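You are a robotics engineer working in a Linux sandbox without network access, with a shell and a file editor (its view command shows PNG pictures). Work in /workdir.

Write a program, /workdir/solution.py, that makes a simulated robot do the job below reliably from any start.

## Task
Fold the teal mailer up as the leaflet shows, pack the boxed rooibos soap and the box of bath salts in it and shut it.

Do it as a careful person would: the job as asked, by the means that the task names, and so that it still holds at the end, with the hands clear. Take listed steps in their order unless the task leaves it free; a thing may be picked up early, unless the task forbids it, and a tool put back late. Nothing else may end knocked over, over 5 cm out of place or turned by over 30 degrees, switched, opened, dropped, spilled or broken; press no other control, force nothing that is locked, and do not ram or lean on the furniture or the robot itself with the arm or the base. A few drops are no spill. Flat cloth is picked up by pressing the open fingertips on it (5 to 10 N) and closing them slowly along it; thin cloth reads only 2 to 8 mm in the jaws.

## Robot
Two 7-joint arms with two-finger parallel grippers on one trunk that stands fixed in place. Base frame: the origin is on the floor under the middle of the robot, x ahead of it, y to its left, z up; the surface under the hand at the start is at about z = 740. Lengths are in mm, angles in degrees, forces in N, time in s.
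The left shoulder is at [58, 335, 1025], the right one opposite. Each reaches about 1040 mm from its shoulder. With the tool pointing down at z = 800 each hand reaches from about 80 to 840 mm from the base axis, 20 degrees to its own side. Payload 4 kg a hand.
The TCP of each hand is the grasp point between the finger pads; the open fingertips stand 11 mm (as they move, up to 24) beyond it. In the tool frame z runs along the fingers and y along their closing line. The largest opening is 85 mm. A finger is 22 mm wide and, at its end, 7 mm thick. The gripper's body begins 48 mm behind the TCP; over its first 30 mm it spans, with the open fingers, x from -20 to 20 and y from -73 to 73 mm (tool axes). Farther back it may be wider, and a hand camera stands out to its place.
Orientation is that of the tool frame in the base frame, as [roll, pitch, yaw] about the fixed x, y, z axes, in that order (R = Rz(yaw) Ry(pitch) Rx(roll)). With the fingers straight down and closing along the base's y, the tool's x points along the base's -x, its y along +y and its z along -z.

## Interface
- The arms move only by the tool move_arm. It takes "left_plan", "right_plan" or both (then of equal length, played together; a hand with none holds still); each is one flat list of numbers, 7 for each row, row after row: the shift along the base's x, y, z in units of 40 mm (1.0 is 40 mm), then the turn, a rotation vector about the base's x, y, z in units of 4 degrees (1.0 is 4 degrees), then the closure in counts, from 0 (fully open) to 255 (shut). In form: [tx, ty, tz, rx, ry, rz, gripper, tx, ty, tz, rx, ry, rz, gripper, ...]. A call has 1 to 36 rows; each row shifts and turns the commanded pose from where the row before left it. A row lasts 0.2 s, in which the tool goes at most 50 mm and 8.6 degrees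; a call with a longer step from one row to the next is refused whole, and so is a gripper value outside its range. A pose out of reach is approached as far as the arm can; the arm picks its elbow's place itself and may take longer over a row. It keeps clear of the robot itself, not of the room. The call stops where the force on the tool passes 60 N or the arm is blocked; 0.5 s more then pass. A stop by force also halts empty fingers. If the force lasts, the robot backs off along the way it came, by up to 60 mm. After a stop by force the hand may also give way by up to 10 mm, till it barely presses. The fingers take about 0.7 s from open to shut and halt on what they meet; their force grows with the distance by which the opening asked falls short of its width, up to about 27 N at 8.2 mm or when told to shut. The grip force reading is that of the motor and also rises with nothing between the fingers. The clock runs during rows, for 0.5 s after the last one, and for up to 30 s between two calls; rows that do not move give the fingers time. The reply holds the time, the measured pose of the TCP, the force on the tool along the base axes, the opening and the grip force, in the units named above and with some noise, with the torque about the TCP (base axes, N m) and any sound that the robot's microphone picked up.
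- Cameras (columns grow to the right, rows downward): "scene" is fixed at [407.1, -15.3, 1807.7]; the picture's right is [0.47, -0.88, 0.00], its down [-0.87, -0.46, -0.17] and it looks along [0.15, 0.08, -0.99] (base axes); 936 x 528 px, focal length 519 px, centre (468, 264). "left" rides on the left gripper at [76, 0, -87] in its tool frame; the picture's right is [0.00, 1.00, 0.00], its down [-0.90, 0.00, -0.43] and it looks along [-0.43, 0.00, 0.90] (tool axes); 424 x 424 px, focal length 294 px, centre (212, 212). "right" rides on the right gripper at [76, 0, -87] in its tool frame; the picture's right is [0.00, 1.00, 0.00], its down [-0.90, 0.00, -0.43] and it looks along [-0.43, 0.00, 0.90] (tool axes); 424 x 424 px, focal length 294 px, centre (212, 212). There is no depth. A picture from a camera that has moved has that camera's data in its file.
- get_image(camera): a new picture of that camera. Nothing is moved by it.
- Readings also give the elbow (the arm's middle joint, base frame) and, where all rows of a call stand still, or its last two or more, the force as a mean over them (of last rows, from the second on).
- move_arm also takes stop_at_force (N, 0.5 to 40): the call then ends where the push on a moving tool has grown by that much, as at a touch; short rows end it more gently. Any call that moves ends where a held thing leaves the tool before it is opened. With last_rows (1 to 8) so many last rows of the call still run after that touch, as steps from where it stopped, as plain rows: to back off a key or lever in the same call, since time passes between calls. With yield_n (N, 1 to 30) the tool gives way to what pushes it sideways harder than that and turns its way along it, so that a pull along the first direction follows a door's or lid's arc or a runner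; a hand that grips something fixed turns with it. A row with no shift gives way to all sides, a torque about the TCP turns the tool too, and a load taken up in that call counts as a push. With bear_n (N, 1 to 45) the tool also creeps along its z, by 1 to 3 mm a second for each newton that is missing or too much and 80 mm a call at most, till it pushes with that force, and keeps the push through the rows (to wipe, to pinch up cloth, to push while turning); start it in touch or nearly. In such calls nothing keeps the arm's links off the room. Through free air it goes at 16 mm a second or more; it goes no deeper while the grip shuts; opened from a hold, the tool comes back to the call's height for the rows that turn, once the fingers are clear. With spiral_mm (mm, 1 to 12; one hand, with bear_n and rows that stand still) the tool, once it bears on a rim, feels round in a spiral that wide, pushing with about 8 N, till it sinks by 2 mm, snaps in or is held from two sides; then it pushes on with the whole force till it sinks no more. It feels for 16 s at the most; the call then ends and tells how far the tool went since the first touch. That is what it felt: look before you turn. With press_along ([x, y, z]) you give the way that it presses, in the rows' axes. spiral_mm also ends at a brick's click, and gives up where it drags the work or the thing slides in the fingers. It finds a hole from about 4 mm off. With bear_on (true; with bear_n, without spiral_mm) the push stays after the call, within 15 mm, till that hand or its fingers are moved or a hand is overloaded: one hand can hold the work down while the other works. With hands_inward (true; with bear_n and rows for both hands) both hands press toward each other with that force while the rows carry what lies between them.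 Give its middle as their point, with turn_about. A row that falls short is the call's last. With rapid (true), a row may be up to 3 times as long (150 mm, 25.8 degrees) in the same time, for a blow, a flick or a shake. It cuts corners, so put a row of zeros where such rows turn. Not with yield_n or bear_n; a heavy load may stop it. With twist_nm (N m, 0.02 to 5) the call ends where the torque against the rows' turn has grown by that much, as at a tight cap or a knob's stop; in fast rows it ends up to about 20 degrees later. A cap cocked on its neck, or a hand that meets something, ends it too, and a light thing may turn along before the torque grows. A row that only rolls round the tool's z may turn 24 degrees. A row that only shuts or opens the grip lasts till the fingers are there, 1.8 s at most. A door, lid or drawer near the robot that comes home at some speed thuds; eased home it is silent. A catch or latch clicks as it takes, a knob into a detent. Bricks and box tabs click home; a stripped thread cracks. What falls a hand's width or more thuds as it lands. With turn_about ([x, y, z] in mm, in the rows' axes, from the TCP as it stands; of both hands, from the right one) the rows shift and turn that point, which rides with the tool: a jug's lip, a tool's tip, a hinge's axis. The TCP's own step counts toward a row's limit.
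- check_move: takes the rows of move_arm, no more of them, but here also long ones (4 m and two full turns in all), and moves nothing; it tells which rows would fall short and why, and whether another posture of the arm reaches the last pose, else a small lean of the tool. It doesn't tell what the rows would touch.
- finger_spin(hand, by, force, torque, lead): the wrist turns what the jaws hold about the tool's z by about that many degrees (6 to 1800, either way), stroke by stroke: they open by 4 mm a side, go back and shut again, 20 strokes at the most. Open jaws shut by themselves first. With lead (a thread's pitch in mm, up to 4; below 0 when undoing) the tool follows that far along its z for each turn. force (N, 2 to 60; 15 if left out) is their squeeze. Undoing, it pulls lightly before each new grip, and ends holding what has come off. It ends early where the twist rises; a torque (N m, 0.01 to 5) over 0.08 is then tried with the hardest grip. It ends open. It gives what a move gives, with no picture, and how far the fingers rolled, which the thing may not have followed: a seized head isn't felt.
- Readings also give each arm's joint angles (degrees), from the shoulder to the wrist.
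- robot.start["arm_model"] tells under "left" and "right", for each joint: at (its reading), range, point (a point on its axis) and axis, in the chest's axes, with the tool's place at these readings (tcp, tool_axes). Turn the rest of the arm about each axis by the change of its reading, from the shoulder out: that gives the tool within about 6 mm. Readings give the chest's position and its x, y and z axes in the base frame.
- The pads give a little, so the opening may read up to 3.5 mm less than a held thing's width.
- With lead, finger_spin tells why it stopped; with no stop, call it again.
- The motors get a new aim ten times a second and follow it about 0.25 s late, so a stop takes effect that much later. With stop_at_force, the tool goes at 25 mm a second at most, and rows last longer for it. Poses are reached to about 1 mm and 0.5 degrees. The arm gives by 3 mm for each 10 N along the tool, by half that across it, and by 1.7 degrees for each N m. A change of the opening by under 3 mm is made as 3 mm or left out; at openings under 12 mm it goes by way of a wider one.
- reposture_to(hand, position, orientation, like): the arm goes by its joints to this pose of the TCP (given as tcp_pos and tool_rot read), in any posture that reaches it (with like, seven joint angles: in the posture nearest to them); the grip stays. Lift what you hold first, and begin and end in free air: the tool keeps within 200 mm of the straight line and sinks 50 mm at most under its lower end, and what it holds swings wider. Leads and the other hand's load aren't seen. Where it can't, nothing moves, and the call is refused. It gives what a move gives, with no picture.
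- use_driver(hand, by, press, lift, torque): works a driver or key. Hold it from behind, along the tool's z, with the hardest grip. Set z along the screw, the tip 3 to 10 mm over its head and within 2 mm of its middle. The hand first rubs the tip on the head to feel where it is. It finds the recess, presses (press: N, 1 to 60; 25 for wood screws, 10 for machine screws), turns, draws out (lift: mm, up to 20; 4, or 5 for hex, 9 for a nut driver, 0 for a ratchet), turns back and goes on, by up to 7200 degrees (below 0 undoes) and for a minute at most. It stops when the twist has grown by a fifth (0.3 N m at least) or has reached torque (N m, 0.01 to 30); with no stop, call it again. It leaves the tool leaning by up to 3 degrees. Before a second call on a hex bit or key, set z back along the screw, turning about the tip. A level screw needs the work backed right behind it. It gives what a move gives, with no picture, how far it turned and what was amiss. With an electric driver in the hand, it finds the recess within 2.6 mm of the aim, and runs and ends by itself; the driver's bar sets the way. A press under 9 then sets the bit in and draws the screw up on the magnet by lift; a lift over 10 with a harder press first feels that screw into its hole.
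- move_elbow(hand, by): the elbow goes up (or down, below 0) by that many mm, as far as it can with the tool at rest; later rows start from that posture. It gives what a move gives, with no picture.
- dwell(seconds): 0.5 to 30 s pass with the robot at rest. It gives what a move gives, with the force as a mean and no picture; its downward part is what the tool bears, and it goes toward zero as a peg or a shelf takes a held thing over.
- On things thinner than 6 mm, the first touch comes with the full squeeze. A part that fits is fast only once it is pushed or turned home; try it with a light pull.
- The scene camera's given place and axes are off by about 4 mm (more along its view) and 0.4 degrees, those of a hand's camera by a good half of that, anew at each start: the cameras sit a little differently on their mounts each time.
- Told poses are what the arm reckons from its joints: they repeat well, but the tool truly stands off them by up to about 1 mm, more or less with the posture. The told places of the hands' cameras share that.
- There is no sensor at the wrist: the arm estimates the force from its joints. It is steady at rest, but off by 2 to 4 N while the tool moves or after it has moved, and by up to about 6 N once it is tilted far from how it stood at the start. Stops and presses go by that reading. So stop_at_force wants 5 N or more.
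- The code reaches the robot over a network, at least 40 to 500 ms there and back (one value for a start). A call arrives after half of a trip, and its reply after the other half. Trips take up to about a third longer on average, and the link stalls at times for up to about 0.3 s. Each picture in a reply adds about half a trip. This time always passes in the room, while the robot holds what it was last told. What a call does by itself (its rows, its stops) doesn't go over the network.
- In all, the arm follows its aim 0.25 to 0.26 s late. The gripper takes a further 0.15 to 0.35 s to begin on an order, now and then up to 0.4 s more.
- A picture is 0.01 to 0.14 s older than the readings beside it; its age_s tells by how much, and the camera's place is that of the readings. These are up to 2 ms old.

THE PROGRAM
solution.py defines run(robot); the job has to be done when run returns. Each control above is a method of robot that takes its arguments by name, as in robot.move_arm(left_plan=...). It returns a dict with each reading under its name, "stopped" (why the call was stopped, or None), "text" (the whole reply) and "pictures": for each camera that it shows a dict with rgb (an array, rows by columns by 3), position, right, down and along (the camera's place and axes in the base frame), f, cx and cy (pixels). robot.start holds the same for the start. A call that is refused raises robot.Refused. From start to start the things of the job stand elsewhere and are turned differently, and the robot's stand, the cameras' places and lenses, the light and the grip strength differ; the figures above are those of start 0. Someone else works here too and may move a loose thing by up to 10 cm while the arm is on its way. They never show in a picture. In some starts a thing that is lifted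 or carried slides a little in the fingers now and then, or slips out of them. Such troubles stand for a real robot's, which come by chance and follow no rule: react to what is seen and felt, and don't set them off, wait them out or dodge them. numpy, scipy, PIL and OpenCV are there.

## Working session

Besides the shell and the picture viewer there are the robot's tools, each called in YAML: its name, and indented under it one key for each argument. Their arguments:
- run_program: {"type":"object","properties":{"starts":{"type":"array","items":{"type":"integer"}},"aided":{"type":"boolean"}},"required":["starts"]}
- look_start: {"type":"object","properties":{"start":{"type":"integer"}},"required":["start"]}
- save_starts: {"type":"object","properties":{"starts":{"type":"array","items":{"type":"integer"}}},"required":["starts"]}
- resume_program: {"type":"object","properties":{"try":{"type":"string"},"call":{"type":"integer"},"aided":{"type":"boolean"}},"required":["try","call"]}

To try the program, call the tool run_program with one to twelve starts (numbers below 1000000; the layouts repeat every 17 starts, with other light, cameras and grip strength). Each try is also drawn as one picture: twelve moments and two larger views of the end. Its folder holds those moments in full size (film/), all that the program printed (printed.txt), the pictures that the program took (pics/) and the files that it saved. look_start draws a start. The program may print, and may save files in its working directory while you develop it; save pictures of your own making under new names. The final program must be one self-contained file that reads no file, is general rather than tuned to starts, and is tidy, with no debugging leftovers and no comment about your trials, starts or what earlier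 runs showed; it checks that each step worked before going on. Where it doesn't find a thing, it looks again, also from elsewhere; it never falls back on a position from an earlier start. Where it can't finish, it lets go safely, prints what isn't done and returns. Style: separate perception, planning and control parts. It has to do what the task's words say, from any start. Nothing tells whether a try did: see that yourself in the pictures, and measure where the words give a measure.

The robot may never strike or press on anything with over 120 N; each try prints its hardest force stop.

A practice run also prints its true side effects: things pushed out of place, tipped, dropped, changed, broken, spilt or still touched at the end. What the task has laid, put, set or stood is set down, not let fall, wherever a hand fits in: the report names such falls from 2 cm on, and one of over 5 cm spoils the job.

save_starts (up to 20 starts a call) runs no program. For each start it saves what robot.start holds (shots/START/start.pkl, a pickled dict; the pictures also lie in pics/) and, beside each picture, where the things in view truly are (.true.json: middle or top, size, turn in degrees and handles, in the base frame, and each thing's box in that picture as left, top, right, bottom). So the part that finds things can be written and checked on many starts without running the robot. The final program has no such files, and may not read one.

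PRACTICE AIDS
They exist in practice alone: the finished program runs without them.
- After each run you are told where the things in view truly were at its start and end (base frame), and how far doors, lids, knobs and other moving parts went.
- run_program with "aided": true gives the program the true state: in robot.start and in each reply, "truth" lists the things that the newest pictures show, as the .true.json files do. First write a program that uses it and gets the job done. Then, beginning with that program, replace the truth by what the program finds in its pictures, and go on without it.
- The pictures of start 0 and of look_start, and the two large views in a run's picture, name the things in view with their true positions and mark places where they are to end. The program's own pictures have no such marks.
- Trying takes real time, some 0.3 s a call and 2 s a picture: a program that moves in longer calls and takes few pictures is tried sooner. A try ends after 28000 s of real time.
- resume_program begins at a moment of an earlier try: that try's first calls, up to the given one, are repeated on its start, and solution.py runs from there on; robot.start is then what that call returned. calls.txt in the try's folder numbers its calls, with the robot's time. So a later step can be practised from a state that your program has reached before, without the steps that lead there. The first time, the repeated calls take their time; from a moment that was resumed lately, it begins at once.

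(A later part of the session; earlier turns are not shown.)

View /workdir/tmp/m.png

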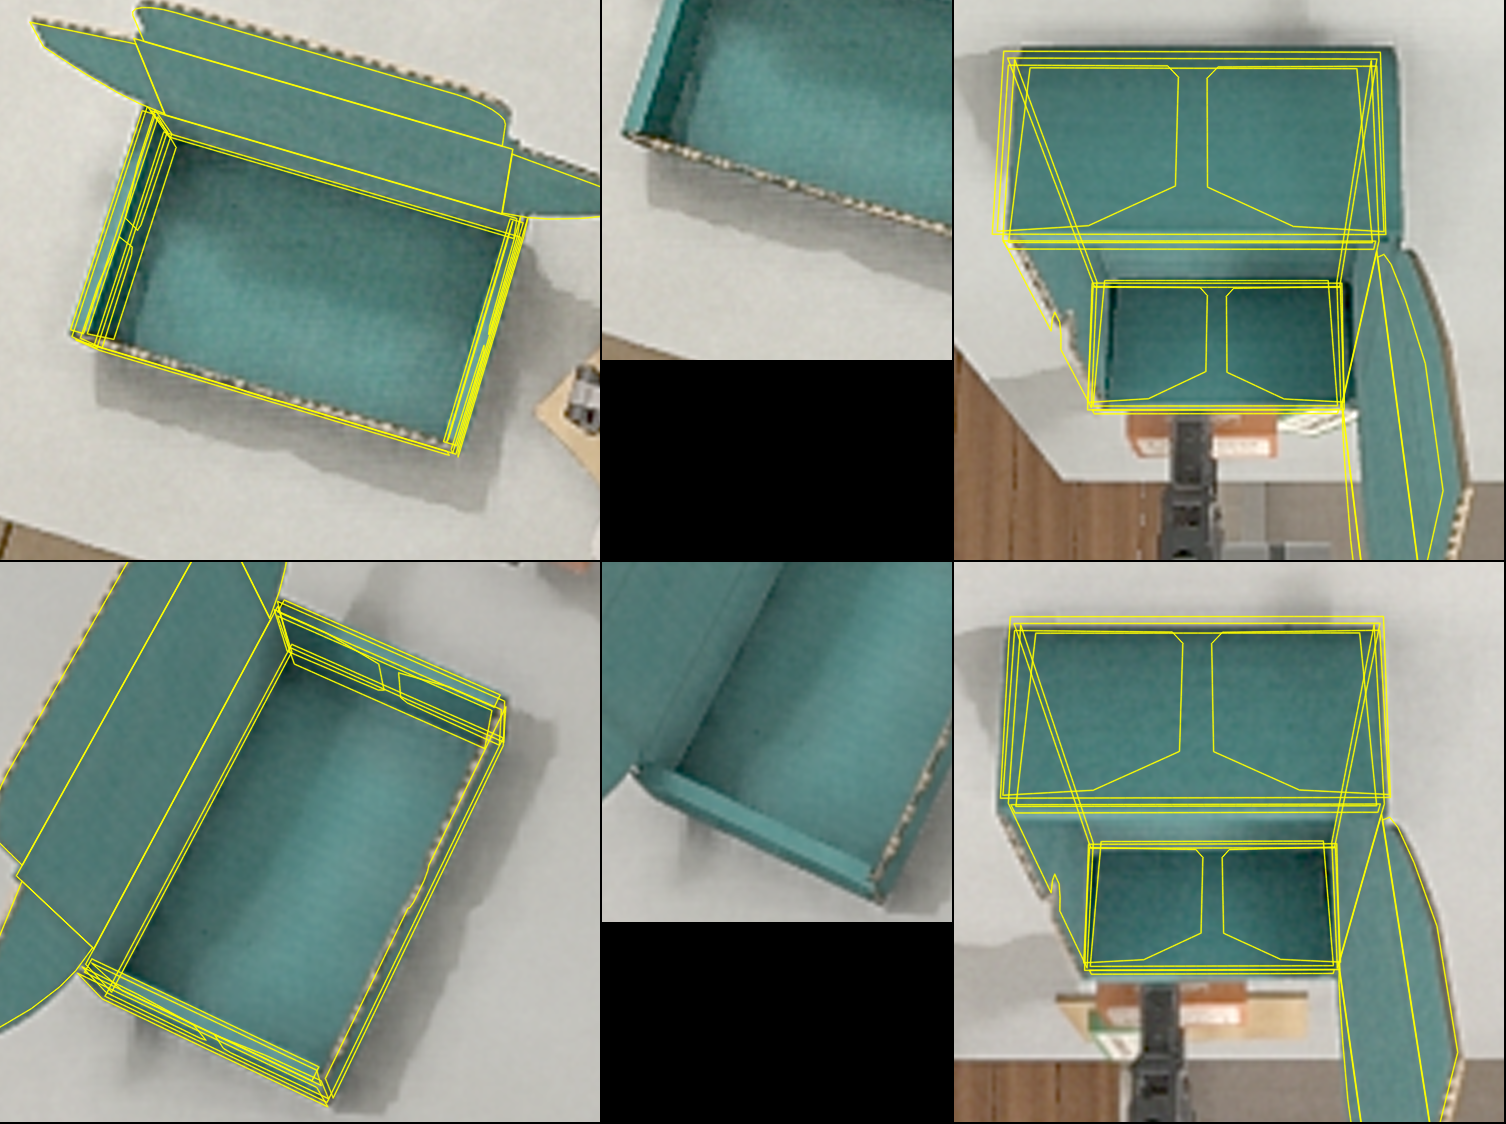

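```bash
cd /workdir && cat mk.sh && wc -l src/*.py dev/*.py && cat src/a_geo.py && cat src/b_see.py
```

```text
#!/bin/bash
cd /workdir
if [ "$1" = final ]; then cat src/a_geo.py src/b_see.py src/c_plan.py src/d_ctl.py > solution.py
else cat src/a_geo.py src/b_see.py src/c_plan.py src/d_ctl.py dev/model.py dev/resume.py dev/log.py "$@" > solution.py; fi
python3 -m py_compile solution.py; date
    88 src/a_geo.py
   354 src/b_see.py
   431 src/c_plan.py
   398 src/d_ctl.py
    98 dev/ctl.py
    70 dev/dbg.py
    10 dev/e1.py
    14 dev/e2.py
    20 dev/e3.py
    22 dev/e4.py
     6 dev/e5.py
    10 dev/e6.py
     8 dev/e7.py
    22 dev/e8.py
    33 dev/e9.py
    64 dev/fake.py
    27 dev/kin.py
    80 dev/lib.py
    95 dev/log.py
     1 dev/model.py
    11 dev/mont.py
   247 dev/old_steps1.py
   239 dev/old_steps2.py
    50 dev/pv.py
    21 dev/rect.py
     9 dev/res.py
     1 dev/resume.py
    47 dev/steps.py
  2476 total
import re

import cv2
import numpy as np
from scipy.ndimage import distance_transform_edt, map_coordinates
from scipy.spatial.transform import Rotation as Rot

HANDS = ('left', 'right')
SIDE = {'left': -1, 'right': 1}
OTHER = {'left': 'right', 'right': 'left'}
TABLE = 740.0
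UP = np.array([0.0, 0.0, 1.0])
SHOULDER = {'left': np.array([58.0, 335.0, 1025.0]), 'right': np.array([58.0, -335.0, 1025.0])}


def sin(a):
    return np.sin(np.radians(a))


def cos(a):
    return np.cos(np.radians(a))


def turn(axis, a):
    return Rot.from_euler(axis, a, degrees=True)


def vec(*x):
    return np.array(x, float)


def tool(side=0.0, fore=0.0, yaw=0.0):
    """Tool attitude in the mailer's axes. The fingers point down and the camera faces the front;
    the hand is rolled by yaw, then leans by side toward +x and by fore toward the front."""
    down = Rot.from_euler('xyz', [180, 0, 180], degrees=True)
    return turn('x', fore) * turn('y', side) * turn('z', yaw + 90) * down


def tip_reach(opening):
    """How far the fingertips stand beyond the TCP."""
    return np.sqrt(57.5 ** 2 - (opening / 2 - 5.7) ** 2) - 33.0


def tip_extent(attitude, direction):
    """How far the end of the shut fingers reaches from its middle along a direction."""
    d = attitude.inv().apply(direction)
    return 11 * abs(d[0]) + 7 * abs(d[1])


def stretch(hand, pose):
    """The distance from the shoulder to the wrist."""
    return np.linalg.norm(pose[0] - pose[1].apply(310 * UP) - SHOULDER[hand])


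class Frame:
    """Axes on the table top; the mailer's have x to its right and y toward its lid."""

    def __init__(self, x, y, yaw):
        self.origin = vec(x, y, TABLE)
        self.yaw = yaw
        self.rot = turn('z', yaw)

    def world(self, p):
        return self.origin + self.rot.apply(np.array(p, float))

    def local(self, p):
        return self.rot.inv().apply(np.array(p, float) - self.origin)

    def moved(self, x, y, yaw):
        return Frame(*self.world((x, y, 0))[:2], self.yaw + yaw)

    def near(self, other, distance, angle):
        return np.linalg.norm(self.origin - other.origin) < distance and abs((self.yaw - other.yaw + 90) % 180 - 90) < angle

    def pose(self, tip, attitude, opening=0.0):
        """The TCP pose that puts the middle of the fingertips at tip."""
        rot = self.rot * attitude
        return self.world(tip) - rot.apply([0, 0, tip_reach(opening)]), rot, opening

    def touch(self, point, attitude, direction, height=None):
        """The pose in which the shut fingers, going along direction, just touch at point."""
        tip = np.array(point, float) - np.array(direction, float) * tip_extent(attitude, direction)
        if height is not None:
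            tip[2] = height + tip_extent(attitude, -UP)
        return self.pose(tip, attitude)


SQUARE = Frame(0, 0, -90)


# ---------------------------------------------------------------- shapes

CARD = 3.0
BOARD = vec(130, 180, 8)
CARTONS = {'soap': ('orange', vec(82, 52, 19)), 'salts': ('green', vec(100, 46, 18))}


def dense(corners, step=5.0):
    """Points along the rim of a polygon."""
    corners = np.array(corners, float)
    return np.vstack([np.linspace(a, b, int(np.linalg.norm(b - a) / step) + 1, endpoint=False)
                      for a, b in zip(corners, np.roll(corners, -1, 0))])


def lay_out():
    """The blank's panels: their parent, the way out from the crease, the crease's distance and the rim."""
    def across(half):
        return half + [(-x, y) for x, y in half[::-1]]

    tuck = [(82.5, 236.6)] + [(60.5 + 22 * cos(a), 271 + 22 * sin(a)) for a in range(0, 91, 15)]
    notch = [(11 * cos(a), 11 * sin(a) - 121.5) for a in (0, 30, 60)]
    ear = [(95, 119.5), (123, 117.5), (149.5, 104), (149.5, 66), (146, 62), (95, 62)]
    wing = [(87.3, 124), (100, 128.5), (110, 136), (125, 153), (141, 177), (141, 211), (87.3, 229)]
    panels = {'floor': (None, (0, 1), 0, across([(98.2, -59), (98.2, 59)])),
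              'front': ('floor', (0, -1), 59, across([(95, -59), (95, -121.5)] + notch)),
              'back': ('floor', (0, 1), 59, across([(95, 59), (95, 122)])),
              'lid': ('back', (0, 1), 122, across([(87.3, 122), (87.3, 236.6)])),
              'tuck': ('lid', (0, 1), 236.6, across(tuck))}
    for side, s in SIDE.items():
        for name, parent, crease, rim in (
                ('front ear', 'front', 95, [(x, -y) for x, y in ear]), ('back ear', 'back', 95, ear), ('wing', 'lid', 87.3, wing),
                ('outer', 'floor', 98.2, [(98.2, -60), (161.3, -60), (161.3, 60), (98.2, 60)]),
                ('top', side + ' outer', 161.3, [(161.3, -57), (168, -57), (168, 57), (161.3, 57)]),
                ('inner', side + ' top', 168, [(168, -56.5), (229.5, -53), (229.5, 53), (168, 56.5)])):
            panels[f'{side} {name}'] = parent, (s, 0), crease, [(s * x, y) for x, y in rim]
    return {name: (parent, vec(*out, 0), crease, dense([(x, y, CARD / 2) for x, y in rim]))
            for name, (parent, out, crease, rim) in panels.items()}


PANELS = lay_out()


def mailer_faces(frame, folds, eye):
    """The rims of those faces of the mailer that are turned toward eye; folds gives the creases' angles."""
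    placed, faces = {None: (frame.rot.as_matrix(), frame.origin)}, []
    for name, (parent, out, crease, rim) in PANELS.items():
        rot, shift = placed[parent]
        if folds.get(name):
            pivot = out * crease + UP * CARD / 2
            step = Rot.from_rotvec(np.cross(out, UP) * np.radians(folds[name])).as_matrix()
            rot, shift = rot @ step, shift + rot @ (pivot - step @ pivot)
        placed[name] = rot, shift
        points, normal = rim @ rot.T + shift, rot[:, 2]
        faces.append(points + normal * np.sign(normal @ (eye - points[0])) * CARD / 2)
    return faces


def block_faces(foot, rot, size):
    """The rims of the top and the sides of a block; foot is the middle of its underside."""
    ring = size[:2] / 2 * np.array([(1, 1), (-1, 1), (-1, -1), (1, -1)])
    low, high = ([(x, y, z) for x, y in ring] for z in (0, size[2]))
    return [foot + rot.apply(dense(face, 3)) for face in [high] + [[low[k - 1], low[k], high[k], high[k - 1]] for k in range(4)]]


# ---------------------------------------------------------------- perception

CAMERAS = {'scene': (4.0, 0.4), 'left': (2.5, 0.25), 'right': (2.5, 0.25)}
HUES = {'teal': (158, 205, 0.27), 'green': (85, 158, 0.2), 'orange': (5, 27, 0.27), 'wood': (27, 50, 0.2)}
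CELL = 4.0
GRID = np.stack(np.meshgrid(np.arange(100, 1100, CELL), np.arange(-650, 750, CELL), indexing='ij'), -1)


def disc(radius):
    return cv2.getStructuringElement(cv2.MORPH_ELLIPSE, (2 * int(radius) + 1,) * 2)


def grown(mask, radius):
    return cv2.dilate(mask.astype(np.uint8), disc(radius)) > 0


def closed(mask, radius):
    return ~grown(~grown(mask, radius), radius)


def opened(mask, radius):
    return grown(~grown(~mask, radius), radius)


def filled(mask):
    """Every patch of a mask, filled out to its convex hull."""
    result = np.zeros(mask.shape, np.uint8)
    for rim in cv2.findContours(closed(mask, 2).astype(np.uint8), cv2.RETR_EXTERNAL, cv2.CHAIN_APPROX_SIMPLE)[0]:
        cv2.fillConvexPoly(result, cv2.convexHull(rim), 1)
    return result > 0


def robot_balls(state):
    """Balls (centre, radius) that cover both arms."""
    balls = []
    for hand in HANDS:
        tcp, elbow = np.array(state[hand + '_tcp_pos']), np.array(state[hand + '_elbow'])
        rot = Rot.from_euler('xyz', state[hand + '_tool_rot'], degrees=True)
        half, wrist = state[hand + '_opening'] / 2, tcp - rot.apply(310 * UP)
        parts = [((x, s * y, z), r) for s in (-1, 1) for x in (-5, 5)
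                 for y, z, r in ((half + 4, tip_reach(2 * half) - 5, 10), (half + 5, 5, 11), (half + 8, -8, 14), (half * 0.8 + 16, -24, 20),
                                 (half * 0.5 + 30, -42, 24), (half * 0.2 + 42, -60, 24))]
        parts += [((0, 0, -66), 26), ((76, 0, -100), 30), ((40, 0, -115), 30), ((0, 0, -105), 42)]
        balls += [(tcp + rot.apply(p), r) for p, r in parts]
        for a, b, r in ((tcp - rot.apply(140 * UP), wrist, 58), (wrist, elbow, 78), (elbow, SHOULDER[hand], 90)):
            balls += [(p, r) for p in np.linspace(a, b, 12)]
    return balls


class View:
    """A picture with its camera's place, sorted into colours; free marks what the robot doesn't hide."""

    def __init__(self, camera, picture, state, error):
        self.camera = camera
        self.told = np.array(picture['position'], float), np.array([picture[k] for k in ('right', 'down', 'along')], float)
        self.focal, self.centre = picture['f'], vec(picture['cx'], picture['cy']) - 0.5
        rgb = cv2.GaussianBlur(np.asarray(picture['rgb'], np.float32), (0, 0), 0.7)
        self.shape = rgb.shape[:2]
        self.correct(error)
        self.free = ~self.cover(robot_balls(state))
        plain = (np.ptp(rgb, axis=2) < 0.25 * rgb[..., 1]) & (rgb[..., 1] > 70)
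        if plain.mean() > 0.02:
            white = np.median(rgb[plain] / rgb[plain][:, 1:2], axis=0)
            rgb = rgb / white
        hue, depth, value = cv2.split(cv2.cvtColor(rgb + 6, cv2.COLOR_RGB2HSV))
        self.colours = {name: (hue > low) & (hue < high) & (depth > least) for name, (low, high, least) in HUES.items()}
        self.colours['pale'] = (depth < 0.14) & (value > 0.5 * np.percentile(value, 90))

    def correct(self, error):
        """Take the camera to sit off its told place by error (mm and degrees, in its own axes)."""
        self.error = error
        self.eye = self.told[0] + error[:3] @ self.told[1]
        self.axes = Rot.from_rotvec(np.radians(error[3:])).as_matrix() @ self.told[1]

    def project(self, points):
        p = (points - self.eye) @ self.axes.T
        depth = np.maximum(p[..., 2], 10)
        return self.centre + self.focal * p[..., :2] / depth[..., None], depth

    def sample(self, image, pixels):
        return map_coordinates(np.asarray(image, np.float32), [pixels[..., 1], pixels[..., 0]], order=1)

    def draw(self, faces):
        mask = np.zeros(self.shape, np.uint8)
        for face in faces:
            pixels, depth = self.project(face)
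            if (depth > 10).sum() > 2:
                cv2.fillPoly(mask, [np.round(pixels[depth > 10] * 16).astype(np.int32)], 1, shift=4)
        return mask > 0

    def cover(self, balls):
        rims = []
        for centre, radius in balls:
            ray = centre - self.eye
            if np.linalg.norm(ray) > radius + 5:
                across = np.linalg.svd(ray[None])[2][1:]
                rims.append(centre + radius * np.array([(cos(a), sin(a)) for a in range(0, 360, 20)]) @ across)
        return self.draw(rims)

    def from_above(self, image, height):
        """An image as it lies on the grid at a height over the table, zero where the robot hides it."""
        pixels, depth = self.project(np.dstack([GRID, np.full(GRID.shape[:2], TABLE + height)]))
        return self.sample(image * self.free, pixels) * (depth > 10)


def search(evidence, outline, yaws, band=4):
    """Where a flat shape best covers the positive evidence on the grid, with negative evidence round it.
    outline(yaw) gives its faces about the origin. Returns its frame and the share that is borne out."""
    reach = int(max(np.linalg.norm(face[:, :2], axis=1).max() for face in outline(yaws[0])) / CELL) + band + 2
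    evidence = cv2.copyMakeBorder(np.clip(evidence, -1, 1).astype(np.float32), *[reach] * 4, cv2.BORDER_CONSTANT, value=0)
    best = None, -np.inf
    for yaw in yaws:
        shape = np.zeros((2 * reach + 1,) * 2, np.uint8)
        for face in outline(yaw):
            cv2.fillPoly(shape, [np.round((face[:, 1::-1] / CELL + reach) * 16).astype(np.int32)], 1, shift=4)
        around = grown(shape, band) & (shape == 0)
        scores = cv2.matchTemplate(evidence, (0.5 * shape / shape.sum() - 0.5 * around / around.sum()).astype(np.float32), cv2.TM_CCORR)
        at = np.unravel_index(scores.argmax(), scores.shape)
        if scores[at] > best[1]:
            best = Frame(*GRID[at], yaw), scores[at]
    return best


def align(views, masks, shape, spread, scales=(8, 3, 1.2)):
    """Fit a shape's outline to the rims of masks. shape(x, view) gives its faces for the unknowns x, which are
    near zero within spread. Returns x and the share of the visible outline that then lies on the rims."""
    fields = [(distance_transform_edt(~m) - distance_transform_edt(m) + m - 0.5).astype(np.float32) for m in masks]
    x = np.zeros(len(spread))

    def outline(view):
        faces = shape(x, view)
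        pixels, depth = view.project(np.vstack(faces))
        slit = max(1, min(8, 2.5 * view.focal / np.median(depth)))
        rim = grown(~closed(view.draw(faces), slit), 2) & ~grown(~view.free, 2)
        rim[:4] = rim[-4:] = rim[:, :4] = rim[:, -4:] = False
        return (view.sample(rim, pixels) > 0.5) & (depth > 40)

    def gaps(x):
        found = []
        for view, field, keep in zip(views, fields, kept):
            pixels, depth = view.project(np.vstack(shape(x, view))[keep])
            pixels = np.clip(pixels, 0, np.array(view.shape[::-1]) - 1)
            found.append(view.sample(field, pixels) / np.maximum(view.focal / depth, 1))
        return np.concatenate(found)

    for scale in scales:
        kept = [outline(view) for view in views]
        if sum(map(np.sum, kept)) < 25:
            return x, 0.0
        for _ in range(4):
            gap = gaps(x)
            slope = np.array([(gaps(x + d) - gap) / d.sum() for d in np.diag(np.minimum(spread, 1) * 0.2)]).T
            weight = 1 / (1 + (gap / scale) ** 2) ** 2 / (4 * scale)
            x = x - np.linalg.solve((slope.T * weight) @ slope + np.diag(1 / spread ** 2), slope.T @ (weight * gap) + x / spread ** 2)
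    return x, np.mean(abs(gaps(x)) < 2.5)


def votes(views, wanted, height, against=None):
    """The views' evidence on the grid: positive where they show a wanted colour, negative where they show another."""
    total = 0
    for view in views:
        yes = np.any([view.colours[c] for c in wanted], 0)
        no = ~yes if against is None else np.any([view.colours[c] for c in against], 0)
        total = total + view.from_above(yes * 1.0 - no, height)
    return total


def rectangle(size):
    return lambda yaw: block_faces(np.zeros(3), turn('z', yaw), size)[:1]


def find_blank(views):
    frame, score = search(votes(views, ['teal'], CARD), lambda yaw: [turn('z', yaw).apply(p[3]) for p in PANELS.values()], range(-270, 90, 3))
    return frame if score > 0.5 else None


def find_mailer(view, near, folds):
    """Search the scene camera's view for the partly folded mailer."""
    def outline(yaw):
        faces = mailer_faces(Frame(*near.origin[:2], yaw), folds, view.eye)
        return [view.eye + (face - view.eye) * (TABLE - view.eye[2]) / (face[:, 2:] - view.eye[2]) - near.origin for face in faces]

    evidence = np.where(np.linalg.norm(GRID - near.origin[:2], axis=2) < 420, votes([view], ['teal'], 0), -1)
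    return search(evidence, outline, near.yaw + np.arange(-45, 46, 3))[0]


def fit_mailer(views, frame, folds, spread, doubt):
    """Refine the mailer's frame (within spread) along with its folds and the cameras' errors (within doubt times
    their usual size). Returns the frame and the share of the outline that agrees with it."""
    errors = [view.error for view in views]

    def shape(x, view):
        k = views.index(view)
        view.correct(errors[k] + x[3 + len(folds):].reshape(-1, 6)[k])
        return mailer_faces(frame.moved(*x[:3]), dict(zip(folds, x[3:3 + len(folds)] + list(folds.values()))), view.eye)

    spread = np.concatenate([spread, [4] * len(folds)] + [np.repeat(CAMERAS[view.camera], 3) * doubt for view in views])
    x, share = align(views, [closed(view.colours['teal'], 1) for view in views], shape, spread)
    return frame.moved(*x[:3]), share


def fold_seen(views, frame, folds, name, least):
    """The angle of a fold where the pictures show it to be under least, else None."""
    angles, against = np.append(np.arange(least, -5, -10)[::-1], np.arange(least + 5, 101, 5)), []
    for angle in angles:
        area = 0
        for view in views:
            shape = view.draw(mailer_faces(frame, {**folds, name: angle}, view.eye))
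            wrong = np.where(shape, view.colours['pale'], view.colours['teal']) & view.free
            area += wrong.sum() * (np.linalg.norm(frame.origin - view.eye) / view.focal) ** 2
        against.append(area)
    against = np.array(against)
    return angles[against.argmin()] if against[angles >= least].min() - against.min() > 400 else None


def find_board(views):
    frame, score = search(votes(views, ['wood', 'orange', 'green'], BOARD[2], ['pale', 'teal']), rectangle(BOARD), range(0, 180, 4))
    return frame if score > 0.4 else None


def table_edge(views):
    """How far ahead the table top begins."""
    top = np.clip(votes(views, ['pale', 'teal'], 0), -1, 1)[:, abs(GRID[0, :, 1] - 100) < 400].sum(1)
    return GRID[np.argmax(np.cumsum(-top[:150])), 0, 0]


def carton_mask(view, colour, faces, margin):
    """The coloured rim of a carton with the label inside it, as far as it lies near these faces."""
    near = grown(view.draw(faces), min(40, margin * view.focal / np.linalg.norm(faces[0].mean(0) - view.eye)))
    mask = opened(view.colours[colour] & near & view.free, view.camera != 'scene')
    hull = np.zeros(view.shape, np.uint8)
    if mask.any():
        cv2.fillConvexPoly(hull, cv2.convexHull(cv2.findNonZero(mask.astype(np.uint8))), 1)
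    return hull > 0


def find_carton(views, name, allowed):
    """Search the allowed part of the grid for a carton that lies flat. Returns its frame, or None."""
    colour, size = CARTONS[name]
    evidence = sum(view.from_above(2.0 * filled(view.colours[colour] & view.free) - 1, size[2] + 4) for view in views)
    frame, score = search(np.where(allowed, evidence, -1), rectangle(size), range(0, 180, 5), band=3)
    return frame if score > 0.55 else None


def fit_carton(views, name, frame, foot):
    """Refine the frame of a carton that lies foot above the table. Returns it and the share that agrees."""
    colour, size = CARTONS[name]

    def shape(x, view=None):
        at = frame.moved(*x)
        return block_faces(at.origin + foot * UP, at.rot, size)

    x, share = align(views, [carton_mask(view, colour, shape((0, 0, 0)), 9) for view in views], shape, vec(10, 10, 8), (4, 1.5))
    return frame.moved(*x), share


def fit_held(view, name, foot, rot):
    """How far a held carton has slid along its length and upward, and how far it is tipped."""
    colour, size = CARTONS[name]

    def shape(x, view=None):
        return block_faces(foot + rot.apply((x[0], 0, x[1])), rot * turn('y', x[2]), size)

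    return align([view], [carton_mask(view, colour, shape((0, 0, 0)), 14)], shape, vec(8, 3, 4), (6, 3, 1.5))


class Eyes:
    """Takes pictures, and learns from the flat blank how the cameras sit on their mounts."""

    def __init__(self, robot):
        self.robot = robot
        self.errors = {camera: np.zeros(6) for camera in CAMERAS}
        self.doubt = 1.0

    def views(self, pictures, state):
        return [View(camera, picture, state, self.errors[camera]) for camera, picture in pictures.items()]

    def look(self, state, cameras):
        return self.views({camera: self.robot.get_image(camera=camera)['pictures'][camera] for camera in cameras}, state)

    def calibrate(self, views, frame):
        """frame is where the fingers have left the blank; returns it as the cameras amend it."""
        for view in views:
            view.correct(np.zeros(6))
        frame = fit_mailer(views, frame, {}, (1.2, 1.2, 0.25), 1)[0]
        self.errors.update({view.camera: view.error for view in views})
        self.doubt = 0.15
        return frame
```

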